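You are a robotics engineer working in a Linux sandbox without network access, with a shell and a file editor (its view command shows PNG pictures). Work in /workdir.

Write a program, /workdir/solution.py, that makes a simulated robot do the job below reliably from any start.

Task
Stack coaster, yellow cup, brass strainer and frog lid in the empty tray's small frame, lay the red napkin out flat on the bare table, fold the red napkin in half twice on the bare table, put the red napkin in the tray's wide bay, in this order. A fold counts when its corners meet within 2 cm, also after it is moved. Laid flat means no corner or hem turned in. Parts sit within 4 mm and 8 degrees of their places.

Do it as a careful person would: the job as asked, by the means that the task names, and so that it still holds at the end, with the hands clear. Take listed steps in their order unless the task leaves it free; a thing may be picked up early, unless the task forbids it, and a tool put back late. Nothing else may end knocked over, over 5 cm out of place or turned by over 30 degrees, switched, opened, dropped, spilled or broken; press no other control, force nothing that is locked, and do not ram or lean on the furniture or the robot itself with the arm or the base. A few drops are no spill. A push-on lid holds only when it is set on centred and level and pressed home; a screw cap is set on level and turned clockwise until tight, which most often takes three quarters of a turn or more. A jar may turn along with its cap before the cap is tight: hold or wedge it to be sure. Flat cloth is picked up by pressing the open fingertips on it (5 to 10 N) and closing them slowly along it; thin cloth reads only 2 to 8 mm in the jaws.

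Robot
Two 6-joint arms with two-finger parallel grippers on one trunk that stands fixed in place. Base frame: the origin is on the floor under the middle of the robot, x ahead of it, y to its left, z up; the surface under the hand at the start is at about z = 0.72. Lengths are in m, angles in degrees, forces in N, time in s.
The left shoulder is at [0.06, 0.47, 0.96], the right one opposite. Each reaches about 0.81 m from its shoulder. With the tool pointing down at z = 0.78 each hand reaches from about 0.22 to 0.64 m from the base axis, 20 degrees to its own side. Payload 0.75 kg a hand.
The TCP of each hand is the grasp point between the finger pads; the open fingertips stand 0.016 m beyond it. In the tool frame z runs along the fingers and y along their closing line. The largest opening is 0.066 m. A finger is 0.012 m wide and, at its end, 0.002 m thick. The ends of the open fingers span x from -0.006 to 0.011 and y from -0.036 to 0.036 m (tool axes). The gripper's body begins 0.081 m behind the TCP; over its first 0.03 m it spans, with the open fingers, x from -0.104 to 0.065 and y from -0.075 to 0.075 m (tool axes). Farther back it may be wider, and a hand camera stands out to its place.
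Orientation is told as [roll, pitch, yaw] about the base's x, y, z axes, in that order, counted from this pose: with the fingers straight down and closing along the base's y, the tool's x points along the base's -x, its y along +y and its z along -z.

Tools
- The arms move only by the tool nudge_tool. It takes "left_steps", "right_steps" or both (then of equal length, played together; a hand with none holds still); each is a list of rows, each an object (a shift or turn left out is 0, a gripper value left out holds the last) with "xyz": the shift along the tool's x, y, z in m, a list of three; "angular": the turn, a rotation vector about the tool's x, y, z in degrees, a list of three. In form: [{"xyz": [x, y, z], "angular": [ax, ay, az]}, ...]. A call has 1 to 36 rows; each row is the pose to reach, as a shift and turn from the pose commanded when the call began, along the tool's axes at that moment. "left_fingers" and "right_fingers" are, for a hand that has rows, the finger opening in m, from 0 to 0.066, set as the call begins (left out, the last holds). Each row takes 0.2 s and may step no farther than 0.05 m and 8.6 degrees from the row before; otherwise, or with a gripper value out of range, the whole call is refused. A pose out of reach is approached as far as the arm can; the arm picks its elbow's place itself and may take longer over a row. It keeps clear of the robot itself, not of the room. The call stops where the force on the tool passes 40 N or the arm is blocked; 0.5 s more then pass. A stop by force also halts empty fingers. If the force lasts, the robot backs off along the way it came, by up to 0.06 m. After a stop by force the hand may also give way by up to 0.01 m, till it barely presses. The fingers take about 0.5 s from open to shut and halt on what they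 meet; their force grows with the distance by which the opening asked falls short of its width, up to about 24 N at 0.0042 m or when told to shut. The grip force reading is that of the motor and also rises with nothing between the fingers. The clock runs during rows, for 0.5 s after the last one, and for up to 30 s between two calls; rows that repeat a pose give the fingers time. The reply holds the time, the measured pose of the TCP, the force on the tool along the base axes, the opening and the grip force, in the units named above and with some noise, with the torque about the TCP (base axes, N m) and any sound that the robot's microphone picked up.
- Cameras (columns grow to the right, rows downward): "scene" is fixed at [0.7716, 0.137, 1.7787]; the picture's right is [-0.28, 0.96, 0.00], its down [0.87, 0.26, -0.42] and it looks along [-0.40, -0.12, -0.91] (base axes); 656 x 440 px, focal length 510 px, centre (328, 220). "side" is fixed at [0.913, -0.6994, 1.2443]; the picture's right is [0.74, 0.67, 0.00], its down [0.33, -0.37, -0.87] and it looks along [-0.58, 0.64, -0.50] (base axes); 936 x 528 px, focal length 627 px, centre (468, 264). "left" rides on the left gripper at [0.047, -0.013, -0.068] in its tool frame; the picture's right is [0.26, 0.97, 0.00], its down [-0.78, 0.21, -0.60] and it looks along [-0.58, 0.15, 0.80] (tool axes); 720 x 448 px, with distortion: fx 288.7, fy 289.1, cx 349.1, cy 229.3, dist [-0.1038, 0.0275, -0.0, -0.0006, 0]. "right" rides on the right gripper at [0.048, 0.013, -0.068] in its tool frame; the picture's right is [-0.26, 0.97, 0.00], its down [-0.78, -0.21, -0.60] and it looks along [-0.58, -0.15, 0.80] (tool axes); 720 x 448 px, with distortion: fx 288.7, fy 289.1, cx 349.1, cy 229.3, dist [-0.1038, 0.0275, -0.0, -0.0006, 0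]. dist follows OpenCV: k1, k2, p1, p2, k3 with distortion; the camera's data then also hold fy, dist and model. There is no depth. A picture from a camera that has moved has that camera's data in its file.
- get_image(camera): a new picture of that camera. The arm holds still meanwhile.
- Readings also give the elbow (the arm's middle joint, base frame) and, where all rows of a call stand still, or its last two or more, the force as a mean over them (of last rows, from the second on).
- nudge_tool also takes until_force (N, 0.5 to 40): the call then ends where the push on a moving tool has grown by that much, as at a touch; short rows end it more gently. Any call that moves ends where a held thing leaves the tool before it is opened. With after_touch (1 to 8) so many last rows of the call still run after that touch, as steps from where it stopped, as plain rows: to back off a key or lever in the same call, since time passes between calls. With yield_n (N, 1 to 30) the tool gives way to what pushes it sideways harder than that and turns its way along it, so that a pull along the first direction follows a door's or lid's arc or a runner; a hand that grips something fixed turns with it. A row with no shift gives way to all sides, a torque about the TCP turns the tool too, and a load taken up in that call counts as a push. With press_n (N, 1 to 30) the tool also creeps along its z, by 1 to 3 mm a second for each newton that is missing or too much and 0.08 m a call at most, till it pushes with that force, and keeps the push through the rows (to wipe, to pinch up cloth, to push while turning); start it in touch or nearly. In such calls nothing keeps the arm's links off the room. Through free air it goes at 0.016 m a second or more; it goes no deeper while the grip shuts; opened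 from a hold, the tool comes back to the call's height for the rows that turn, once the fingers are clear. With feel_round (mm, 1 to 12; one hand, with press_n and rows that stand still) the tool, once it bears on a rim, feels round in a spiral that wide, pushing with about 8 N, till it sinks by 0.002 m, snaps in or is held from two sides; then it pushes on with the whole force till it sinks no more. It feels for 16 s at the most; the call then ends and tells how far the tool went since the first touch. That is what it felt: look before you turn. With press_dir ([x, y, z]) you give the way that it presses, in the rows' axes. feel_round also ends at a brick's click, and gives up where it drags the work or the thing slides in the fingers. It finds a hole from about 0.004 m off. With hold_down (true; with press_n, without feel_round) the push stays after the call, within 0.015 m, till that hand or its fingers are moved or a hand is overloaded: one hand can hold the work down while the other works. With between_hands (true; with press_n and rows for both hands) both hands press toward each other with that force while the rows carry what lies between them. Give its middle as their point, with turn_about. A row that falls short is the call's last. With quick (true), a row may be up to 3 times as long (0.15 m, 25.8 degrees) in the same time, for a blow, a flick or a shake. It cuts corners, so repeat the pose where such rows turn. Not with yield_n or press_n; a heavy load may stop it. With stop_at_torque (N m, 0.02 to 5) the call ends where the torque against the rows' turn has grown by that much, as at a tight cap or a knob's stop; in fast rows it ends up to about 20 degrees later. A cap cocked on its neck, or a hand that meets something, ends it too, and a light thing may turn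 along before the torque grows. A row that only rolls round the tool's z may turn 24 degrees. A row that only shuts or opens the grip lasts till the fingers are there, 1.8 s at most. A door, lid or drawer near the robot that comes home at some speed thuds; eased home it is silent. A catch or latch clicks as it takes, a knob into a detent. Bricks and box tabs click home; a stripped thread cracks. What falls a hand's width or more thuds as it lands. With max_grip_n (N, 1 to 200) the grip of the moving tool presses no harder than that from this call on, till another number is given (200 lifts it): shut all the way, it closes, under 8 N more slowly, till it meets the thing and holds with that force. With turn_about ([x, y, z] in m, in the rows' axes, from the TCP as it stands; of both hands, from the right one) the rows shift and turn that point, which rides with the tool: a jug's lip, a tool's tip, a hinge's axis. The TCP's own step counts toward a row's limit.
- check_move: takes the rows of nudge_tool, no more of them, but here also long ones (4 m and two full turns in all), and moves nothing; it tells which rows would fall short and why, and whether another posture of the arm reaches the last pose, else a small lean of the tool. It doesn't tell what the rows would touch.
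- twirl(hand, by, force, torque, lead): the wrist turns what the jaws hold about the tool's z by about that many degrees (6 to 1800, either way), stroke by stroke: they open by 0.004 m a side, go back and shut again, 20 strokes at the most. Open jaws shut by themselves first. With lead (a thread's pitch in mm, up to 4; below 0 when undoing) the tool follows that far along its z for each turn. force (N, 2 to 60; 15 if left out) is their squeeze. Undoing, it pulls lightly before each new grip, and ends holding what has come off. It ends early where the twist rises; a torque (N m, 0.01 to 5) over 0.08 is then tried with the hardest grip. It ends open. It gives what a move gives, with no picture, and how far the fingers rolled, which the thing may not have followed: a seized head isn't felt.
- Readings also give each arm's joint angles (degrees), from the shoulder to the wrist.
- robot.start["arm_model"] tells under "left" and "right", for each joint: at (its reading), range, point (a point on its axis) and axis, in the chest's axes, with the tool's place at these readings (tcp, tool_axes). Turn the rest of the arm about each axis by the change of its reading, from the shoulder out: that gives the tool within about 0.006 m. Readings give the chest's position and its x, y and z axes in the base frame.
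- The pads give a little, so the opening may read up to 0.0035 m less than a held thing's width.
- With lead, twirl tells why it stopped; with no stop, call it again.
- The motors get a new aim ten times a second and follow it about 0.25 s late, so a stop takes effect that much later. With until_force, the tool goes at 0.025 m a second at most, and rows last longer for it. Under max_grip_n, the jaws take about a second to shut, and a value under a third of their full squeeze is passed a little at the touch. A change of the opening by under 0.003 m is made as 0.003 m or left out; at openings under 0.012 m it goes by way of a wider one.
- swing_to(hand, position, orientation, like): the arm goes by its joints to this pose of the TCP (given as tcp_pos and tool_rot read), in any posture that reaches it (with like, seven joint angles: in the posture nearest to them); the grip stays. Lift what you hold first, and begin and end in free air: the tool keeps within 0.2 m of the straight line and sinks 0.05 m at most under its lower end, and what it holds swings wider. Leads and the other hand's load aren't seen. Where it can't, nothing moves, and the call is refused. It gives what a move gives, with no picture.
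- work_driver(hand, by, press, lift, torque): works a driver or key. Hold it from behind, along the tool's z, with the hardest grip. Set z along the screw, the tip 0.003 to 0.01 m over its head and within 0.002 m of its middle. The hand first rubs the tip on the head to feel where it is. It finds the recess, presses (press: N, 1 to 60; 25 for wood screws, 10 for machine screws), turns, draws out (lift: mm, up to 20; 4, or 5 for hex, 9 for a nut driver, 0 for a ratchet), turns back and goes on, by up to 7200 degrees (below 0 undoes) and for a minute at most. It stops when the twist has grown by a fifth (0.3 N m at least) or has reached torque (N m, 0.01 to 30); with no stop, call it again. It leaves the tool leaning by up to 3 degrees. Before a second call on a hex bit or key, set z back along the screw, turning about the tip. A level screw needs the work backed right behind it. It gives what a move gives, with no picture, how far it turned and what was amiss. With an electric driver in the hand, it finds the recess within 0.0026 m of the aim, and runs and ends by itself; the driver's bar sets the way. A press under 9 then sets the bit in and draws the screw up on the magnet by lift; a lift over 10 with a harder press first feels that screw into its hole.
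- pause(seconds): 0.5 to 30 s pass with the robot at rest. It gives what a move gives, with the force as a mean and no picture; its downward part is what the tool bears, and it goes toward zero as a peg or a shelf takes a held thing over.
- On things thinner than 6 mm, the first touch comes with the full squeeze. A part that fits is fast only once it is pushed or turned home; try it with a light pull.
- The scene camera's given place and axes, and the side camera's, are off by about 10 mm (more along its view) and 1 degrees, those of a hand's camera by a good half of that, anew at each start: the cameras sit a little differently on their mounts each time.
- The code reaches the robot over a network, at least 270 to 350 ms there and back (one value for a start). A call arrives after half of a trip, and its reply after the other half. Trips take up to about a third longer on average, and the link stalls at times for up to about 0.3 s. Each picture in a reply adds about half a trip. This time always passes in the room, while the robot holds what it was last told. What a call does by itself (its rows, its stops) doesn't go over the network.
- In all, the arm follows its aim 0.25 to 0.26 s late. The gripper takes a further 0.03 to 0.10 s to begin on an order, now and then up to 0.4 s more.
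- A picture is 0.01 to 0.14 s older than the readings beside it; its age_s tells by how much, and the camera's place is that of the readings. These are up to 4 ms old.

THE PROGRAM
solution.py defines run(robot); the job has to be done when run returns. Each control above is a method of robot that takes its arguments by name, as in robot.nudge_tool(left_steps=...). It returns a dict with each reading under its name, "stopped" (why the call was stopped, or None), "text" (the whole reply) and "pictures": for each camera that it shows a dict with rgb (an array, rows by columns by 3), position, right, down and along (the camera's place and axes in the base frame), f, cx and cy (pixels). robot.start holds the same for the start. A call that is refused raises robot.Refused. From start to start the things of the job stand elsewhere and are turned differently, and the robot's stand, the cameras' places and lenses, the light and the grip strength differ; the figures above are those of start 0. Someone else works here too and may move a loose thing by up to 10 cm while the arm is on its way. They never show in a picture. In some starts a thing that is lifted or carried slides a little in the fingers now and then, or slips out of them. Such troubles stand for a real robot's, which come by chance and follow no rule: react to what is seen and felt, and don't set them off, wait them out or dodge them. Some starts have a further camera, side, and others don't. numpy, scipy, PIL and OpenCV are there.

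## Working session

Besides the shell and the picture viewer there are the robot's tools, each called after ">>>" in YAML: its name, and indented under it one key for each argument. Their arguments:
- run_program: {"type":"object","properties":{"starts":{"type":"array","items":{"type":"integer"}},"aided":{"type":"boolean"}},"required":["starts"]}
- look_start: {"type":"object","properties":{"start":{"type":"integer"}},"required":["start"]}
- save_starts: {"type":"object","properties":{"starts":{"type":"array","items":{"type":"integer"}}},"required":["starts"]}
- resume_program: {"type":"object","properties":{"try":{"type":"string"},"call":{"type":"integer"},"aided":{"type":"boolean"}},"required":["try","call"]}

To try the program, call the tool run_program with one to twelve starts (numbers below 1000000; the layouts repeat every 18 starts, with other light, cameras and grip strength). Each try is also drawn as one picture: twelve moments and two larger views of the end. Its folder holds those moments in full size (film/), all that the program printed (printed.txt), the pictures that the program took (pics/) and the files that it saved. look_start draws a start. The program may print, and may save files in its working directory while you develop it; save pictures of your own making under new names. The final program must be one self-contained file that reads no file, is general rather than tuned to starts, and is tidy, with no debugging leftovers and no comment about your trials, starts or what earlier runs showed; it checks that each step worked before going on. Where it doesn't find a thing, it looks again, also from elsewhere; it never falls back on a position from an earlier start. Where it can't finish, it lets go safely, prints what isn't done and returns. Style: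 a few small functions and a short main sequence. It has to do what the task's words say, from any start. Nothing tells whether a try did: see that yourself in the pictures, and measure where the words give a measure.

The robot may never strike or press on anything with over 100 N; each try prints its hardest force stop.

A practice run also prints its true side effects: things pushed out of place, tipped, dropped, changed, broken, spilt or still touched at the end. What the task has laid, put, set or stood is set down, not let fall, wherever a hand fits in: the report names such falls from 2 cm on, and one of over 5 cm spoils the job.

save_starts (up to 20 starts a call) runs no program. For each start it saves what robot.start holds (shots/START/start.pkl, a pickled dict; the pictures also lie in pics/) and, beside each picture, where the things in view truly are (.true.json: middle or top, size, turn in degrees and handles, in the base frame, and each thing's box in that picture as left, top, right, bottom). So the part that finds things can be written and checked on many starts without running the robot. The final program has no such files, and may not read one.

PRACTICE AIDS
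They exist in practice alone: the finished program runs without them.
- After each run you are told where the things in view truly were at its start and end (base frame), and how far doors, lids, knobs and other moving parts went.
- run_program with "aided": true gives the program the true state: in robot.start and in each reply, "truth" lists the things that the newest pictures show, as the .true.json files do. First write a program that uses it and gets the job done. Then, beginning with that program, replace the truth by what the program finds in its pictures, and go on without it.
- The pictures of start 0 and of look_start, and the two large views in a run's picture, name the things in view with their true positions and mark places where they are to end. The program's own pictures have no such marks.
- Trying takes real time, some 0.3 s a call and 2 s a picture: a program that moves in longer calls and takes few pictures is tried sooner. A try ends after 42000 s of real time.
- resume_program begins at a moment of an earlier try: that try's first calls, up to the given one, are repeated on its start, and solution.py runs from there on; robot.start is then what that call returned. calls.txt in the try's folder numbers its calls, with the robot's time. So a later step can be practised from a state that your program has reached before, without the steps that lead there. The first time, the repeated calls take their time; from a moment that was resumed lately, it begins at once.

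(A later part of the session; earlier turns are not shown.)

```bash
cd /workdir && cat src/b2_robot.py
```

```text
# ---------------------------------------------------------------- the robot

# How readily a hand yields, as Room.ease takes it.
FREE = (0.01, 15, 15, 15)    # empty, in the air
HELD = (0, 15, 20, 15)       # with cloth in its fingers
LEVEL = (0, 0, 15, 4)        # both fingertips at one height


class Arm:
    """Kinematics of one arm, with its lag and the errors that its readings do not show."""

    JOINTS = [0, 1, 3, 4, 5, 6]
    # Spread of the errors: joint zeros (radians), base shift, camera shift and turn.
    SPREAD = np.array([.012, .008, .008, .04, .04, .05] + [.006] * 3 + [.004] * 3 + [.008] * 3)
    # How far friction lets each joint trail its command.
    PLAY = np.radians([.15, .65, .42, .1, .12, .1])

    def __init__(self, side, start):
        model, chest = start["arm_model"][side], np.array(start["chest position"])
        self.side = side
        self.zero = np.radians(model["at"])[self.JOINTS]
        self.limits = np.radians(model["range"])[self.JOINTS]
        self.points = np.array(model["point"])[self.JOINTS] + chest
        self.axes = unit(np.array(model["axis"])[self.JOINTS])
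        tool = Rotation.from_matrix(np.array(model["tool_axes"]).T).as_matrix()
        self.tool = frame(tool, model["tcp"] + chest) @ frame(position=UP * TIP)
        self.shoulder = self.points[1]
        self.error, self.wood = np.zeros(len(self.SPREAD)), None
        self.note(start)
        self.play = np.zeros(6)
        self.take_stock()

    def note(self, reply):
        angles = Rotation.from_euler("xyz", reply[self.side + "_tool_rot"], degrees=True)
        tcp = frame(angles.as_matrix() @ np.diag([-1.0, 1, -1]), reply[self.side + "_tcp_pos"])
        self.read = tcp @ frame(position=UP * TIP)
        self.joints = self.solve(self.read, np.radians(reply[self.side + "_joint angles"])[self.JOINTS])[0]
        self.width = reply[self.side + "_grip_width"]

    def take_stock(self):
        """Counts what the hand has missed so far as done, so that the next move makes up for it."""
        self.sent = self.chain(self.joints + self.play)[0]

    def chain(self, joints):
        """The hand's pose, and a point and the axis of each joint."""
        pose, points, axes = np.eye(4), [], []
        for point, axis, angle in zip(self.points, self.axes, joints - self.zero):
            points.append(apply(pose, point))
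            axes.append(pose[:3, :3] @ axis)
            spin = turn(axis * angle)
            pose = pose @ frame(spin, point - spin @ point)
        return pose @ self.tool, np.array(points), np.array(axes)

    def solve(self, pose, joints):
        """Joint angles near the given ones for a pose, and how far they miss it."""
        for _ in range(25):
            now, points, axes = self.chain(joints)
            miss = np.concatenate(gap(now, pose))
            if norm(miss) < 2e-5:
                break
            slope = np.hstack([np.cross(axes, now[:3, 3] - points), axes]).T
            step = slope.T @ np.linalg.solve(slope @ slope.T + 1e-4 * np.eye(6), miss)
            joints = np.clip(joints + step / max(1, 2 * norm(step)), *self.limits.T)
        return joints, norm(miss)

    def posture(self, poses):
        """For a stack of hand poses: elbows, wrists, and the wrist's swing, bend and roll in degrees."""
        fingers = poses[:, :3, 2]
        wrist = poses[:, :3, 3] - 0.216 * fingers
        span = norm(wrist - self.shoulder)[:, None]
        out = (wrist - self.shoulder) / span
        hinge = unit(np.cross(UP, out))
        along = (span ** 2 + 0.306 ** 2 - 0.3 ** 2) / (2 * span)
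        elbow = self.shoulder + out * along + np.cross(out, hinge) * np.sqrt(np.maximum(0.306 ** 2 - along ** 2, 0))
        fore = unit(wrist - elbow)
        axis = unit(np.cross(fore, fingers))
        swing = np.arctan2(dot(np.cross(hinge, axis), fore), dot(hinge, axis))
        roll = np.arctan2(dot(np.cross(axis, poses[:, :3, 1]), fingers), dot(axis, poses[:, :3, 1]))
        return elbow, wrist, np.degrees([swing, np.arccos(np.clip(dot(fore, fingers), -1, 1)), roll]).T

    def halfway(self, a, b):
        """A pose between two, on the way round that the wrist can roll."""
        middle = between(a, b, 0.5)
        rolls = self.posture(np.array([a, middle, b]))[2][:, 2]
        return nudged(middle, np.r_[0, 0, 0, middle[:3, 2] * np.pi * (abs(rolls[1] - rolls[::2].mean()) > 90)])

    def true_pose(self, joints, error):
        return shifted(self.chain(joints + error[:6])[0], error[6:9])

    @property
    def pose(self):
        return self.true_pose(self.joints, self.error)

    @property
    def tip(self):
        return self.pose[:3, 3]

    def pressing(self, force):
        """The options that make a call press straight down."""
        return {"press_n": force, "press_dir": (-self.pose[2, :3]).tolist()}

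    def outline(self):
        """Centres and radii of balls that cover the whole arm."""
        elbow, wrist, _ = self.posture(self.pose[None])
        links = np.vstack([np.linspace(wrist[0], elbow[0], 12), np.linspace(elbow[0], self.shoulder, 10)])
        hand = Room.BALLS[:, :3] + np.outer(Room.BALLS[:, 4], [0, self.width / 2, 0])
        tips = [(0, side * self.width / 2, -back) for side in (-1, 1) for back in (.005, .017, .042)]
        return (np.vstack([apply(self.pose, np.vstack([hand, tips])), links]),
                np.r_[Room.BALLS[:, 3], [.005, .007, .012] * 2, [.03] * 12, [.045] * 10])

    def lead(self, poses):
        """Commands that take the hand truly through the poses, each with the joints' share of play."""
        joints, anchor, play, last, out = self.joints, self.joints, self.play, self.sent, []
        for pose in poses:
            joints = self.solve(shifted(pose, -self.error[6:9]), joints + self.error[:6])[0] - self.error[:6]
            moved = np.abs(joints - anchor) > 0.001
            play = np.where(moved, self.PLAY * np.sign(joints - anchor), play)
            anchor = np.where(moved, joints, anchor)
            command = self.chain(anchor + play)[0]
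            shift, spin = gap(last, command)
            last = between(last, command, 1 / max(1, norm(shift) / 0.046, norm(spin) / 0.11))
            out.append((last, play))
        return out

    def row(self, command):
        """The step from the last command to this one, as nudge_tool takes it."""
        step = frame(position=UP * TIP) @ np.linalg.inv(self.sent) @ command @ frame(position=-UP * TIP)
        return {"xyz": step[:3, 3].tolist(),
                "angular": Rotation.from_matrix(step[:3, :3]).as_rotvec(degrees=True).tolist()}


class Rig:
    """Both arms and the cameras."""

    def __init__(self, robot):
        self.robot = robot
        self.left, self.right = Arm("left", robot.start), Arm("right", robot.start)
        self.arms = (self.left, self.right)
        self.room, self.stand = Room(), Stand()

    def look(self, arm=None):
        """A new picture from a hand's camera, or else from the scene camera."""
        mount = arm or self.stand
        picture = self.robot.get_image(camera=mount.side)["pictures"][mount.side]
        return View(picture, mount, [other for other in self.arms if other is not arm])

    def ease(self, stations, give, grip=None, alone=False):
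        """The stations, changed so as to keep clear and in reach, and the worst strain that is left."""
        eased, change, worst = [], None, 0.0
        widths = {arm: arm.width if grip is None or arm not in stations[0] else grip for arm in self.arms}
        for goals in stations:
            others = {} if alone else now(self.arms)
            poses, change, strain = self.room.ease({**others, **goals}, widths, {arm: give for arm in goals}, change)
            eased.append(poses)
            worst = max(worst, strain)
        return eased, worst

    def steer(self, *stations, give=HELD, **options):
        """A move on which the hands turn aside as far as they must."""
        way = fill([now(stations[0]), *stations], 0.04, 12)
        way, strain = self.ease(way, give, options.get("grip"))
        if strain > Room.MARGIN:
            raise Trouble("no clear way for the arms")
        return self.move(*way, **options)

    def travel(self, goals, over=0.13, give=FREE, speed=0.17, **options):
        """Takes the hands up to a height over the table, across and down to their goals."""
        def raised(pose):
            return shifted(pose, UP * max(0, TABLE + over - pose[2, 3]))

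        first, last = ({arm: raised(poses[arm]) for arm in goals} for poses in (now(goals), goals))
        halfway = {arm: arm.halfway(first[arm], last[arm]) for arm in goals}
        return self.steer(first, halfway, last, goals, give=give, speed=speed, **options)

    def move(self, *stations, speed=0.14, grip=None, free=True, **options):
        """Takes the hands through stations, each a pose for every moving arm. True unless stopped.

        What a free move misses, the next one makes up for; not so where a touch may hold it back.
        """
        arms = list(stations[0])
        dense = fill([now(arms), *stations], 0.2 * speed, 5.0)
        plans = {arm: arm.lead([station[arm] for station in dense]) for arm in arms}
        for first in range(0, len(dense), 27):
            part = {arm: plan[first:first + 27] for arm, plan in plans.items()}
            if not self.send({arm: [arm.row(pose) for pose, _ in plan] for arm, plan in part.items()}, grip, options):
                return False
            for arm, plan in part.items():
                arm.sent, arm.play = plan[-1]
        for arm in arms:
            if free:
                arm.take_stock()
        return True

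    def send(self, rows, grip, options):
        call = dict(options)
        for arm in rows:
            call[arm.side + "_steps"] = rows[arm]
            if grip is not None:
                call[arm.side + "_fingers"] = float(grip)
        try:
            reply = self.robot.nudge_tool(**call)
        except self.robot.Refused as refusal:
            raise Trouble(f"a move was refused ({refusal})")
        short = bool(reply["stopped"]) or "out of reach" in reply["text"]
        for arm in self.arms:
            arm.note(reply)
            if arm in rows and (short or "press_n" in options):
                arm.take_stock()
        return not short

    def lower(self, goals, hover=0.005, within=0.0012):
        """Stops over the goals to correct what it misses sideways, then goes down. False if held up."""
        def off(arm):
            return norm((arm.tip - goals[arm][:3, 3])[:2]) > within

        if not self.move(lifted(goals, hover), speed=0.045):
            return False
        for _ in range(4):
            if arms := list(filter(off, goals)):
                self.move({arm: shifted(goals[arm], UP * (arm.tip[2] - goals[arm][2, 3] - .0005)) for arm in arms})
        return self.move(goals, speed=0.02, free=False) and all(arm.tip[2] < goals[arm][2, 3] + .004 for arm in goals)

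    def stay(self, arms, rows=1, grip=None, **options):
        self.send({arm: [{"xyz": [0, 0, 0]}] * rows for arm in arms}, grip, options)

    def press(self, arm, force, rows, grip=None, **options):
        self.stay([arm], rows, grip, **arm.pressing(force), **options)


def now(arms):
    return {arm: arm.pose for arm in arms}


def lifted(poses, height):
    return {arm: shifted(pose, UP * height) for arm, pose in poses.items()}


def fill(stations, shift, spin):
    """The stations after the first, with more between them so that no step exceeds shift or spin."""
    dense = []
    for last, goals in zip(stations, stations[1:]):
        gaps = [gap(last[arm], goals[arm]) for arm in goals]
        count = max(1, int(np.ceil(max(max(norm(s) / shift, np.degrees(norm(r)) / spin) for s, r in gaps))))
        dense += [{arm: between(last[arm], goals[arm], (k + 1) / count) for arm in goals} for k in range(count)]
    return dense
```

```bash
cd /workdir && cat src/c_vision.py src/d_survey.py
```

```text
# ---------------------------------------------------------------- pictures

class Stand:
    """The scene camera's mount: its shift and turn from the given place."""

    SPREAD = np.array([.015] * 3 + [.025] * 3)
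    side = "scene"

    def __init__(self):
        self.error, self.wood = np.zeros(6), None


class View:
    """One picture, and the way between its pixels and the base frame."""

    def __init__(self, picture, mount, others=()):
        self.rgb, self.mount = np.asarray(picture["rgb"]), mount
        axes = np.array([picture["right"], picture["down"], picture["along"]]).T
        self.given = frame(Rotation.from_matrix(axes).as_matrix(), picture["position"])
        self.lens = np.array([[picture["f"], 0, picture["cx"]],
                              [0, picture.get("fy", picture["f"]), picture["cy"]], [0, 0, 1.0]])
        self.warp = np.array(picture.get("dist", np.zeros(5)), float)
        self.clear = np.ones(self.rgb.shape[:2], np.float32)
        if isinstance(mount, Arm):
            self.joints, self.width = mount.joints, mount.width
            self.given = np.linalg.inv(mount.read) @ self.given
        self.known = None
        self.mask_arms(others)
        soft = cv2.GaussianBlur(self.rgb.astype(np.float32), (0, 0), 0.7)
        logs = np.log(soft + 8)
        self.warmth = (soft[..., 0] - soft[..., 2]) / (soft.sum(2) + 10)
        self.tints = np.dstack([logs[..., 0] - logs[..., 1], logs[..., 1] - logs[..., 2], np.log(soft.mean(2) + 8)])
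        if mount.wood is None:
            tints, seen = self.from_above(grid([.36, -.4], [.7, .3], .005), wood=0)
            bright = tints[seen][tints[seen][:, 2] > np.percentile(tints[seen][:, 2], 40)]
            mount.wood = np.median(bright, 0)

    def poses(self):
        """The poses of the hand, if any, and of the camera, with the mount's errors as now known."""
        error = self.mount.error
        if self.known is None or (self.known[0] != error).any():
            hand = self.mount.true_pose(self.joints, error) if isinstance(self.mount, Arm) else np.eye(4)
            self.known = error.copy(), hand, hand @ nudged(self.given, error[-6:])
        return self.known[1:]

    hand = property(lambda self: self.poses()[0])
    pose = property(lambda self: self.poses()[1])

    def shows(self, point, within=9.0):
        """Whether a point falls on the picture; for a hand's camera, also whether it is this near."""
        near = norm(point - self.pose[:3, 3]) < within or isinstance(self.mount, Stand)
        return near and bool(np.all(np.abs(self.project(point) / self.clear.shape[::-1] - 0.5) < 0.55))

    def mask_arms(self, others):
        """Marks the pixels that the camera's own fingers or the other arms may cover."""
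        eye = self.pose[:3, 3]
        if isinstance(self.mount, Arm):
            for side in (-1, 1):
                outline = [(x, side * (self.width / 2 + y), -back) for back, x0, x1, y1 in FINGER
                           for x in (x0, x1) for y in (-.002, y1)]
                pixels = self.project(apply(self.hand, outline)).astype(np.int32)
                cv2.fillConvexPoly(self.clear, cv2.convexHull(pixels), 0)
        for arm in others:
            for ball, radius in zip(*arm.outline()):
                if (ball - eye) @ self.pose[:3, 2] > 0.5 * norm(ball - eye):
                    size = self.lens[0, 0] * (radius + 0.003) / ((ball - eye) @ self.pose[:3, 2])
                    cv2.circle(self.clear, self.project(ball).astype(int).tolist(), int(size), 0, -1)

    def without(self, *things):
        """The same picture with these things masked."""
        view = copy.copy(self)
        view.clear = self.clear.copy()
        for thing in things:
            pixels = self.project(apply(thing.pose, thing.hull * [1.1, 1.1, 1])).astype(np.int32)
            cv2.fillConvexPoly(view.clear, cv2.convexHull(pixels), 0)
        return view

    def project(self, points):
        """Pixels of points; those far outside the field of view stay far outside."""
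        seen = (np.asarray(points) - self.pose[:3, 3]) @ self.pose[:3, :3]
        depth = np.maximum(seen[..., 2], 1e-3)
        x, y = seen[..., 0] / depth, seen[..., 1] / depth
        k1, k2, p1, p2, k3 = self.warp
        r = np.minimum(x * x + y * y, 4)
        gain = 1 + r * (k1 + r * (k2 + r * k3))
        u = x * gain + 2 * p1 * x * y + p2 * (r + 2 * x * x)
        v = y * gain + 2 * p2 * x * y + p1 * (r + 2 * y * y)
        return np.stack([u, v], -1) * self.lens[[0, 1], [0, 1]] + self.lens[:2, 2]

    def rays(self, pixels):
        pixels = np.asarray(pixels, float).reshape(-1, 1, 2)
        flat = cv2.undistortPointsIter(pixels, self.lens, self.warp, None, None, (3, 30, 1e-9))[:, 0]
        return unit(np.c_[flat, np.ones(len(flat))] @ self.pose[:3, :3].T)

    def ground(self, pixels, height=0.0):
        """Where the pixels' rays meet a level plane this high over the table."""
        rays, eye = self.rays(pixels), self.pose[:3, 3]
        return eye + rays * ((TABLE + height - eye[2]) / np.minimum(rays[:, 2], -1e-3))[:, None]

    def from_above(self, points, wood=None):
        """The tints at a grid of points, less those of the table's wood, and which points are in sight.

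        Tints are the logs of red over green, of green over blue and of the brightness.
        """
        pixels = self.project(points)
        return sample(self.tints, pixels) - (self.mount.wood if wood is None else wood), sample(self.clear, pixels) > .99


# A finger's outline: distance from its tip, extent along the tool's x, thickness.
FINGER = ((-.002, -.008, .008, .004), (.02, -.011, .013, .014), (.045, -.018, .018, .03), (.07, -.024, .021, .035))


def sample(image, pixels):
    pixels = np.clip(pixels, -9, 9999).astype(np.float32)
    return cv2.remap(image, pixels[..., 0], pixels[..., 1], cv2.INTER_LINEAR)


def grid(low, high, cell, height=0.0):
    x, y = np.meshgrid(np.arange(low[0], high[0], cell), np.arange(low[1], high[1], cell), indexing="ij")
    return np.dstack([x, y, np.full(x.shape, TABLE + height)])


def adjust(terms, unknowns, scale, rounds=3):
    """Robust least squares on the errors of the unknowns. A term is a function and what it depends on."""
    slots = [(holder, k) for holder in unknowns for k in np.flatnonzero(holder.SPREAD)]
    spread = np.array([holder.SPREAD[k] for holder, k in slots])
    for _ in range(rounds):
        normal, slope = np.eye(len(slots)), np.array([holder.error[k] for holder, k in slots]) / spread
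        for misses, *holders in terms:
            base, columns = misses(), []
            used = [i for i, (holder, _) in enumerate(slots) if holder in holders]
            for i in used:
                holder, k = slots[i]
                holder.error[k] += 1e-3 * spread[i]
                columns.append((misses() - base) / 1e-3)
                holder.error[k] -= 1e-3 * spread[i]
            weighted = np.reshape(columns, (len(used), len(base))) / (scale ** 2 + base ** 2) / 4
            normal[np.ix_(used, used)] += weighted @ np.reshape(columns, weighted.shape).T
            slope[used] += weighted @ base
        for (holder, k), step in zip(slots, np.linalg.solve(normal, slope) * spread):
            holder.error[k] -= step


# ---------------------------------------------------------------- things of known shape

class Thing:
    """A thing of the job: its outline, its colour and where it is thought to be."""

    # How freely a fit may shift and turn it.
    LYING = np.array([.03, .03, 0, 0, 0, .2])
    LOOSE = np.array([.004, .004, .004, .06, .06, .03])

    def __init__(self, name, rings, colour, height, contrast=lambda warmth, *tints: warmth):
        """rings: half length, half width, corner radius and height of its sections, in mm.

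        colour tells how like it the tints are at that height; contrast falls across its outline.
        """
        self.name, self.colour, self.height, self.contrast = name, colour, height, contrast
        self.half = np.max(rings, 0)[:2] / 1000
        self.corner = max(rings)[2] / 1000
        self.round = self.corner >= self.half.max()
        angles = np.radians(np.concatenate([np.linspace(0, 90, 9) + 90 * k for k in range(4)]))
        signs = np.repeat([[1, 1], [-1, 1], [-1, -1], [1, -1]], 9, 0)
        self.hull = np.vstack([np.c_[signs * [a - r, b - r] + r * np.c_[np.cos(angles), np.sin(angles)], [z] * 36]
                               for a, b, r, z in rings]) / 1000
        self.put(np.eye(4))

    def put(self, pose, spread=LYING):
        self.seat, self.error = pose, np.zeros(6)
        self.SPREAD = spread * [1, 1, 1, 1, 1, not self.round]

    @property
    def pose(self):
        return nudged(self.seat, self.error)

    @property
    def place(self):
        return self.pose[:3, 3]

    @property
    def yaw(self):
        return heading(self.pose[:3, 0])

    def spot(self, view, low, high, cell=0.003, yaw=None):
        """The best match of its colour and outline in an area: the pose and a score up to 1."""
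        rim = self.half.max() * 1.5
        points = grid(np.array(low[:2]) - rim, np.array(high[:2]) + rim, cell, self.height)
        tints, seen = view.from_above(points)
        likeness = np.clip(self.colour(*np.moveaxis(tints, -1, 0)), 0, 1).astype(np.float32) * seen
        reach = np.arange(-int(rim / cell), int(rim / cell) + 1) * cell
        offsets, edge = np.dstack(np.meshgrid(reach, reach, indexing="ij")), len(reach) // 2
        best = (None, -1)
        turns = np.arange(-45, 45 if self.half[0] == self.half[1] else 135, 6) if yaw is None else [yaw - 5, yaw, yaw + 5]
        for yaw in [0] if self.round else turns:
            beyond = np.abs(offsets @ level([0, 0, 0], yaw)[:2, :2]) - self.half + self.corner
            out = norm(np.maximum(beyond, 0)) - self.corner
            inner, outer = (out <= 0).astype(np.float32), ((out > .004) & (out < .013)).astype(np.float32)
            inside, around, shown = (cv2.filter2D(image, -1, part / part.sum())[edge:-edge, edge:-edge] for image, part
                                     in ((likeness, inner), (likeness, outer), (seen.astype(np.float32), outer)))
            score = inside - around - (1 - shown) / 2
            at = np.unravel_index(score.argmax(), score.shape)
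            if score[at] > best[1]:
                best = level(at_height(points[edge:, edge:][at], 0), yaw), score[at]
        return best

    def edges(self, view, reach):
        """A term that tells how far its outline lies from the edges seen within reach pixels, and their share."""
        away = apply(self.pose, self.hull) - view.pose[:3, 3]
        corners = self.hull[cv2.convexHull((away[:, :2] / -away[:, 2:] * 1000).astype(np.float32), returnPoints=False)[:, 0]]
        sides = np.roll(corners, -1, 0) - corners
        run = np.r_[0, np.cumsum(norm(sides))]
        marks = np.linspace(0, run[-1], 48 if self.half.max() < .05 else 120, endpoint=False)
        index = np.searchsorted(run, marks, "right") - 1
        points = corners[index] + unit(sides[index]) * (marks - run[index])[:, None]
        pixels = view.project(apply(self.pose, points))
        outward = unit(view.project(apply(self.pose, points + unit(sides[index]) * 1e-4)) - pixels) @ [[0, 1], [-1, 0]]
        steps = np.arange(-reach, reach + 0.1, 0.5)
        lines = pixels[:, None] + outward[:, None] * steps[:, None]
        image = self.contrast(sample(view.warmth, lines), *np.moveaxis(sample(view.tints, lines) - view.mount.wood, -1, 0))
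        fall = -ndimage.gaussian_filter1d(image, 2, order=1) * (sample(view.clear, lines) > .99)
        peak = np.argmax(fall * np.exp(-0.5 * (steps / reach) ** 2), 1).clip(1, len(steps) - 2)
        before, top, after = (fall[np.arange(len(peak)), peak + k] for k in (-1, 0, 1))
        offset = steps[peak] + 0.25 * np.clip((before - after) / np.minimum(before - 2 * top + after, -1e-9), -1, 1)
        shown = sample(view.clear, lines[:, ::max(1, len(steps) // 2)]).min(1) > .99
        good = shown & (top > 0.004)
        points, outward, found = points[good], outward[good], (pixels + outward * offset[:, None])[good]
        share = np.sum(good & (np.abs(offset) < 1.5)) / max(shown.sum(), 0.4 * len(good))
        return (lambda: dot(view.project(apply(self.pose, points)) - found, outward), view.mount, self), share

    def fit(self, views, reaches=(16, 10, 6, 4, 3)):
        """Moves it onto its edges in the pictures. Tells the share of its visible outline that matches."""
        for reach in reaches:
            adjust([self.edges(view, reach)[0] for view in views], [self], max(reach / 5, 0.6), rounds=2)
        return np.mean([self.edges(view, 4)[1] for view in views])


def turned(*profile):
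    """The sections of a round thing from its radii and heights."""
    return [(radius, radius, radius, height) for radius, height in profile]


def band(value, low, high, soft):
    return np.minimum(value - low, high - value) / soft + 0.5


def near_frog(red, yellow):
    return ndimage.maximum_filter(ndimage.uniform_filter(1.0 * ((red < -.17) & (yellow > .3)), 3), 13)


TRAY = Thing("tray", [(95, 140, 8.5, 5), (95, 140, 8.5, 14), (92.6, 137.6, 8.5, 0)],
             lambda red, yellow, light: np.minimum(band(red, .09, .45, .08), band(yellow, .08, .6, .08)), .012)
DISH = Thing("dish", [(86, 86, 21, 19), (75, 75, 21, 0)],
             lambda red, yellow, light: np.maximum(red / .5, band(yellow, .12, .6, .1)), .02)
COASTER = Thing("coaster", [(40 - inset, 27 - inset, 2.6 - inset, z) for inset, z in
                            ((2.5, 0), (.7, .7), (0, 2.5), (0, 11.5), (.7, 13.3), (2.5, 14))] + turned((24, 17)),
                lambda red, yellow, light: np.minimum(-light / .5, band(red - yellow, .06, .35, .08)), .01,
                lambda warmth, red, yellow, light: (red - yellow) / 2 - light / 40)
CUP = Thing("cup", turned((26.2, 50), (27.6, 48), (27.3, 20), (25.5, 14), (20, 4)),
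            lambda red, yellow, light: np.minimum((yellow - .4) / .3, 1 - near_frog(red, yellow)), .035)
STRAINER = Thing("strainer", turned((26.2, 31.5), (26.2, 24), (19, 0)),
                 lambda red, yellow, light: np.min([(yellow + light.clip(0)) / .25, (.75 - yellow) / .15,
                                                    1 - near_frog(red, yellow)], 0), .025,
                 lambda warmth, red, yellow, light: warmth + .3 * light.clip(0))
LID = Thing("lid", turned((26.4, 9.6), (26.4, 6)),
            lambda red, yellow, light: np.minimum(yellow / .4, near_frog(red, yellow)), .01)
PARTS = (COASTER, CUP, STRAINER, LID)
THINGS = (TRAY, DISH, *PARTS)


# ---------------------------------------------------------------- the survey

def park(rig, arms=None):
    """Takes the hands up and out of the scene camera's way."""
    goals = {arm: hand_pose([.16, .22 * side, .97], -70 * side) for arm, side in zip(rig.arms, (1, -1))
             if arm in (arms or rig.arms) and norm(arm.tip - [.16, .22 * side, .97]) > 0.03}
    if goals:
        rig.travel(goals, grip=OPEN)


def find_crate(view):
    """The corner of the tall yellow crate that is nearest to the work, or None."""
    red, yellow, light = np.moveaxis(view.tints - view.mount.wood, -1, 0)
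    labels, _ = ndimage.label(ndimage.binary_opening((yellow - 1.5 * red + light.clip(0) / 2 > .4) & (view.clear > 0)))
    sizes = np.bincount(labels[labels > 0], minlength=1)
    if sizes.max() < 1200:
        return None
    pixels = np.argwhere(labels == sizes.argmax())[:, ::-1]
    rim, foot = (np.percentile(view.ground(pixels, height), 0.2, axis=0) for height in (0.31, 0))
    return np.maximum(rim, foot - 0.012)


def furnish(room, view, margin):
    """Tells the room where the tray, the dish and the crate are."""
    room.put("tray", TRAY.place + UP * .008, [*TRAY.half, .008], TRAY.yaw)
    room.put("dish", DISH.place + UP * .011, [*DISH.half, .011], DISH.yaw)
    corner = find_crate(view)
    if corner is not None:
        room.put("crate", at_height(corner + 0.2, 0.155), np.array([.2, .2, .155]) + margin)


def find_parts(view, parts, low, high):
    """Puts each part where it matches best and no other has been found. Returns those found."""
    view, found = copy.copy(view), []
    view.clear = view.clear.copy()
    for part in parts:
        pose, score = part.spot(view, low, high)
        if score > 0.55:
            part.put(pose)
            found.append(part)
            cv2.fillConvexPoly(view.clear, cv2.convexHull(view.project(apply(pose, part.hull)).astype(np.int32)), 0)
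    return found


def first_look(rig):
    """Finds all things roughly in the scene picture."""
    for attempt in range(3):
        view = rig.look()
        missing = []
        for thing, low, high in ((TRAY, [.2, 0], [.65, .6]), (DISH, [.2, -.6], [.75, 0])):
            pose, score = thing.spot(view, low, high, cell=0.004)
            thing.put(pose)
            missing += [thing] * bool(score < 0.45)
        found = find_parts(view, PARTS, [TRAY.place[0] - .14, DISH.place[1] + .13], TRAY.place + [.35, .02, 0])
        missing += [part for part in PARTS if part not in found]
        if not missing:
            return view
    raise Trouble("cannot find the " + ", ".join(thing.name for thing in missing))


def tour(rig):
    """Pictures of the things from both hands, in many postures."""
    near = sorted((part.place for part in PARTS), key=lambda place: norm(place - rig.right.shoulder))
    tray, dish, middle = TRAY.place, DISH.place, (near[0] + near[1]) / 2
    stops = [((tray, 0, 0, .24), (near[0], 30, 35, .2)),
             ((tray, 35, 0, .15), (middle, 70, 40, .14)),
             ((tray - [0, .06, 0], -20, 15, .1), (near[0], 120, 20, .12)),
             ((tray, -70, -10, .17), (dish, 90, 15, .15)),
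             ((near[2], -30, 35, .16), (dish, 0, 0, .2)),
             ((middle, -100, 30, .13), (dish, -45, 15, .11)),
             ((near[0], -30, 15, .11), (dish, 20, -20, .13))]
    views = []
    for stop in stops:
        rig.travel({arm: aimed(*aim) for arm, aim in zip(rig.arms, stop)}, over=0.09)
        views += [rig.look(arm) for arm in rig.arms]
    return views


def fingertips(arm, views):
    """A term that ties a hand's camera to its open fingertips, which are dark in all its pictures."""
    view = views[0]
    light = np.sort([view.rgb.max(2) for view in views], 0)[-2]
    dark = np.argwhere(ndimage.binary_opening(light < 0.6 * np.exp(arm.wood[2]), np.ones((2, 2))))[:, ::-1]
    tips = np.array([[.006, side * (view.width / 2 + .0005), 0] for side in (-1, 1)])

    def pixels(points):
        return view.project(apply(view.hand, points))

    near = [dark[norm(dark - pixel) < 60] for pixel in pixels(tips)]
    if not all(map(len, near)):
        raise Trouble(f"cannot see the {arm.side} fingertips")
    found = [part[np.argmax(part @ way)] for part, way in zip(near, pixels(tips * [1, .97, 1] + UP * .002) - pixels(tips))]
    return lambda: np.repeat(pixels(tips) - found, 25), arm


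def sighting(thing, view):
    """A term that ties a thing to where its colour shows in a picture, or None."""
    if not view.shows(thing.place, 0.55):
        return None
    pose, score = thing.spot(view, thing.place - .06, thing.place + .06, cell=0.004, yaw=thing.yaw)
    pixel = view.project(pose[:3, 3] + UP * thing.height)
    return (lambda: view.project(thing.place + UP * thing.height) - pixel, view.mount, thing) if score > 0.6 else None


def calibrate(rig, views):
    """Finds the errors of the arms and the cameras, together with the places of the things."""
    unknowns = [*rig.arms, rig.stand, *THINGS]
    tips = [fingertips(arm, [view for view in views if view.mount is arm]) for arm in rig.arms]
    adjust(tips, unknowns, 5)
    sightings = [term for view in views for thing in THINGS if (term := sighting(thing, view))]
    for scale in (12, 5, 2, 2):
        adjust(tips + sightings, unknowns, scale)
    for reach in (16, 16, 12, 12, 10, 8, 8, 6, 6, 5, 4, 4, 3, 3):
        edges = [thing.edges(view, reach) for view in views for thing in THINGS if view.shows(thing.place, 0.55)]
        adjust(tips + [term for term, _ in edges], unknowns, max(reach / 4, 0.6), rounds=2)
    return np.mean([share for _, share in edges])


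def survey(rig):
    """Finds all things and calibrates the arms and the cameras on them."""
    for attempt in range(2):
        park(rig)
        scene = first_look(rig)
        furnish(rig.room, scene, 0.035)
        if calibrate(rig, [scene, *tour(rig)]) > 0.45:
            return furnish(rig.room, scene, 0.003)
    raise Trouble("the cameras do not agree on where the things are")
```

```bash
cd /workdir && cat src/e_stack.py dev/x8.py
```

```text
# ---------------------------------------------------------------- the stack

# Height of the fingertips over a part's foot when it is held, and of its foot over the table in the stack.
GRIP = {COASTER: .0038, CUP: .031, STRAINER: .0235, LID: .0035}
SEAT = {COASTER: .006, CUP: .020, STRAINER: .048, LID: .0735}
# How much of a part's outline shows clearly when it sits in its place.
CLEARLY = {COASTER: .64, CUP: .72, STRAINER: .35, LID: .65}
NO_WAY = 1e4


def seat(part):
    """The part's pose in the stack."""
    return TRAY.pose @ frame(position=[0, -.094, SEAT[part]])


def grip_pose(part, place, yaw, lean):
    sine = np.sin(np.radians(lean))
    return hand_pose(place + UP * (GRIP[part] + .007 * abs(sine)) + toward(yaw) * .006 * sine, yaw, lean)


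def easiest(rig, arm, part, pose, lean, slack):
    """The heading at which the arm grips a part in this pose most easily, and what that costs."""
    outward = heading(pose[:3, 3] - arm.shoulder)
    turns = np.arange(-90, 91, 10) if part.round else np.add.outer([0, 180], [-slack, 0, slack]).ravel()
    yaws = outward + wrap(turns + (0 if part.round else heading(pose[:3, 0]) - outward))
    poses = [shifted(grip_pose(part, pose[:3, 3], yaw, lean), UP * rise) for yaw in yaws for rise in (0, .05)]
    over = rig.room.arm_strain(arm, np.array(poses), OPEN)[1].reshape(len(yaws), -1).max(1)
    costs = 3000 * np.maximum(over + .012, 0) + np.abs(yaws - outward) / 10 + NO_WAY * (over > .003)
    costs += 0 if part.round else 2 * np.abs(wrap(turns, 180))
    return costs.min(), yaws[costs.argmin()]


def plan_grip(rig, part, start, goal):
    """The cost, arm, lean and headings of the best grip to take a part up and set it down at the goal."""
    plans = []
    for arm in rig.arms:
        for lean in range(-40, 56 if part is CUP else 46, 5):
            (cost, take), (more, put) = easiest(rig, arm, part, start, lean, 9), easiest(rig, arm, part, goal, lean, 0)
            plans.append((cost + more + abs(lean - 5) + 20 * (arm is rig.right), arm, lean, take, put))
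    return min(plans, key=lambda plan: plan[0])


def mark(rig, part):
    """Tells the room where a part stands."""
    top = part.hull[:, 2].max() + 0.025 * (part is LID)
    rig.room.put(part.name, part.place + UP * top / 2, [*part.half, top / 2], part.yaw)


def find_again(rig, part):
    """Looks for a part that is not where it was, first with the scene camera, then with the hands'."""
    park(rig)
    for arm in (None, *rig.arms):
        if arm:
            rig.travel({arm: aimed(at_height(TRAY.place + [.12, -.2, 0], 0), heading(TRAY.place - arm.shoulder), 20, .25)})
        view = rig.look(arm)
        if find_parts(view, [part], DISH.place - [.25, .1, 0], TRAY.place + [.38, .2, 0]):
            part.put(shifted(part.pose, UP * .007 * (rig.room.top_near(part.place, 0) > TABLE)))
            if part.fit([view]) > 0.3:
                return
        park(rig)
    raise Trouble(f"cannot find the {part.name}")


def still_there(part, view):
    """Refines a part's place in a picture. False if it is not to be seen near where it was."""
    before = part.pose
    part.put(before, part.LYING / 6)
    return part.fit([view]) > 0.4 and norm(part.place - before[:3, 3]) < 0.012


def holds(arm):
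    return 0.046 < arm.width < 0.059


def take(rig, arm, part, yaw, lean):
    """Looks at a part on the way down to it, grips and lifts it. False if it had moved or is not held."""
    for rise in (.1, .02 + part.height):
        pose = shifted(grip_pose(part, part.place, yaw, lean), UP * rise)
        rig.travel({arm: pose if rise < .1 else aimed(pose[:3, 3] - UP * rise, yaw, lean, rise)},
                   over=.13 * (rise == .1), grip=OPEN)
        if not still_there(part, rig.look(arm)):
            return False
    goal = {arm: grip_pose(part, part.place, yaw, lean)}
    if rig.move(lifted(goal, .025), speed=0.07) and rig.lower(goal, within=.002):
        rig.stay([arm], grip=0, max_grip_n=22)
    part.in_hand = np.linalg.inv(arm.pose) @ part.pose
    rig.move(lifted(now([arm]), .025), speed=0.06, grip=None if holds(arm) else OPEN)
    return holds(arm)


def in_hand(rig, arm, part):
    """Measures how the part sits in the fingers."""
    part.put(arm.pose @ part.in_hand, part.LOOSE * (1 if part.round else np.array([1, .3, 1, .2, 1, .3])))
    if part.fit([rig.look(arm)], (24, 16, 10, 6, 4, 3)) > 0.25:
        part.in_hand = np.linalg.inv(arm.pose) @ part.pose


def carry(rig, arm, part, end):
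    """Takes the held part low over whatever is in its way, to just above the hand's end pose."""
    way = [now([arm]), *fill([now([arm]), {arm: arm.halfway(arm.pose, end)}, {arm: end}], 0.02, 12)]
    feet = [(station[arm] @ part.in_hand)[:3, 3] for station in way]
    tops = [min(rig.room.top_near(foot, part.half.max() + .035), TABLE + .085) for foot in feet]
    rig.steer(*[lifted(station, top + .018 - foot[2]) for station, foot, top in zip(way, feet, tops)],
              give=(0.003, 10, 10, 5), speed=0.12)


def set_down(rig, arm, part, goal, yaw):
    """Carries the held part to its goal and sets it down there. False if it is lost on the way."""
    def hand(rise):
        spin = yaw + 90 - heading((goal @ np.linalg.inv(part.in_hand))[:3, 1])
        spin = spin if part.round else 180 * round(spin / 180)
        return {arm: shifted(goal @ level([0, 0, 0], spin) @ np.linalg.inv(part.in_hand), UP * rise)}

    carry(rig, arm, part, hand(0)[arm])
    clear = rig.room.top_near(goal[:3, 3], 0) - goal[2, 3]
    for rise in (.024, .012):
        if not holds(arm):
            return False
        rig.move(hand(clear + rise), speed=0.06)
        in_hand(rig, arm, part)
    rig.lower(hand(.002 * (part is LID)), hover=min(clear, .003) + .005, within=.0008)
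    held = holds(arm)
    part.put(arm.pose @ part.in_hand)
    rig.stay([arm], grip=arm.width + .008)
    rig.move(lifted(now([arm]), .02), speed=0.04)
    rig.move(lifted(now([arm]), .03), grip=OPEN)
    return held


def drag(rig, part, goal):
    """Draws a flat part over the table with shut fingertips."""
    arm = rig.left
    touch = unit(at_height(arm.shoulder - part.place, -TABLE)) * .01 + UP * part.hull[:, 2].max()
    way, strain = rig.ease([{arm: hand_pose(place + touch, heading(place - arm.shoulder), 25)}
                            for place in np.linspace(part.place, goal[:3, 3], 5)], HELD, 0)
    if strain > Room.MARGIN:
        raise Trouble(f"cannot reach the {part.name}")
    rig.travel({arm: way[0][arm] @ frame(position=[.01, 0, -.07])}, grip=OPEN)
    if still_there(part, rig.look(arm)):
        rig.move(lifted(way[0], .02), lifted(way[0], .003), grip=0, speed=0.04)
        rig.press(arm, 4, 4)
        rig.move(*[lifted(station, arm.tip[2] - way[0][arm][2, 3]) for station in way[1:]], speed=0.04, **arm.pressing(4))
        rig.steer(lifted(now([arm]), .04), speed=0.08)


def bring_nearer(rig, part):
    """Moves a part that no hand can take to the stack to a free spot from which one can."""
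    options = []
    for way in range(90, 300, 30):
        for distance in np.arange(.025, .23, .025):
            goal = shifted(part.pose, toward(way) * distance)
            if max(rig.room.top_near(point, .012) for point in apply(goal, part.hull[4::9])) == TABLE:
                cost = plan_grip(rig, part, goal, seat(part))[0] + 200 * distance
                options.append((cost + (plan_grip(rig, part, part.pose, goal)[0] if part.round else 0), goal))
            elif not part.round:
                break
    cost, goal = min(options, key=lambda option: option[0], default=(NO_WAY, None))
    if cost >= NO_WAY:
        raise Trouble(f"cannot reach the {part.name}")
    if part.round:
        shift(rig, part, goal, *plan_grip(rig, part, part.pose, goal)[1:])
    else:
        drag(rig, part, goal)


def shift(rig, part, goal, arm, lean, taken, put):
    park(rig, [other for other in rig.arms if other is not arm])
    return take(rig, arm, part, taken, lean) and set_down(rig, arm, part, goal, put)


def seated(rig, arm, part):
    """Measures a part on the stack from two sides, and tells whether it sits in its place."""
    goal, views = seat(part), []
    outward = heading(goal[:3, 3] - arm.shoulder)
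    for side in (-45, 35):
        rig.travel({arm: aimed(goal[:3, 3] + UP * part.height, outward + side, 0, .085)}, over=0)
        views.append(rig.look(arm))
    TRAY.put(TRAY.pose, TRAY.LYING / 4)
    TRAY.fit([view.without(part) for view in views])
    part.put(seat(part), np.array([.003, .003, .001, .005, .005, .03]))
    if part.fit(views, (8, 5, 3)) > CLEARLY[part] and norm(part.error[:2]) < .003 and abs(part.error[5]) < .02:
        return True
    guesses = []
    for by in [0 * UP] + [toward(way) * far for way in range(0, 360, 60) for far in (.007, .015)]:
        part.put(shifted(seat(part), by), part.LOOSE * [1, 1, .3, 1, 1, 1])
        guesses.append((part.fit(views), part.pose))
    part.put(max(guesses, key=lambda guess: guess[0])[1])
    return False


def stack(rig, part):
    """Puts one part on the stack."""
    for other in PARTS:
        mark(rig, other)
    del rig.room.boxes[part.name]
    for attempt in range(8):
        cost, *plan = plan_grip(rig, part, part.pose, seat(part))
        if cost >= NO_WAY:
            bring_nearer(rig, part)
        if cost >= NO_WAY or not shift(rig, part, seat(part), *plan):
            find_again(rig, part)
        elif seated(rig, plan[0], part):
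            return mark(rig, part)
    raise Trouble(f"the {part.name} does not sit in its place")
def m1(v): return (np.asarray(v)*1000).round(1).tolist()
wrapfn('calibrate',lambda r,rig,v:log('RES cal',round(r,2),[mm(th.place-tfoot(th))[:2] for th in THINGS]))
wrapfn('take',lambda r,rig,arm,p,yaw,lean:log('RES take',p.name,r,arm.side[0],round(yaw),lean,arm.width,SPY[0].n))
wrapfn('still_there',lambda r,p,v:log('RES   there',r,round(p.edges(v,4)[1],2),m1(p.place-tfoot(p)-TRAY.place+tfoot(TRAY))))
wrapfn('in_hand',lambda r,rig,arm,p:log('RES   inhand',m1(p.error[:3]),np.degrees(p.error[3:]).round(1),'vs true',m1(p.place-tfoot(p)-TRAY.place+tfoot(TRAY))))
wrapfn('set_down',lambda r,rig,arm,p,g,yaw:log('RES set',r,round(yaw),m1(p.place-g[:3,3])))
wrapfn('seated',lambda r,rig,arm,p:log('RES seated',r,m1(p.error[:3]),np.degrees(p.error[3:]).round(1),'TRUE',*trel(p)))
wrapfn('drag',lambda r,rig,p,g:log('RES drag',r,m1(g[:3,3]-p.place)))
wrapfn('find_again',lambda r,rig,p:log('RES again',m1(p.place-tfoot(p)-TRAY.place+tfoot(TRAY))))
def run(robot):
    R=Spy(robot); SPY.append(R); rig=Rig(R)
    try:
        survey(rig)
        for p in PARTS: stack(rig,p)
        park(rig); rig.look(); log('RES final',[trel(p)[:2] for p in PARTS])
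        pickle.dump(([a.error for a in (*rig.arms,rig.stand)],[th.pose for th in THINGS],rig.room.boxes,[a.wood for a in (*rig.arms,rig.stand)],R.start['arm_model'],R.n),open('state.pkl','wb'))
    except Trouble as e: log('RES Trouble',e)
    except Exception: log('RES Error',traceback.format_exc()[-600:])
    dump(R)
```

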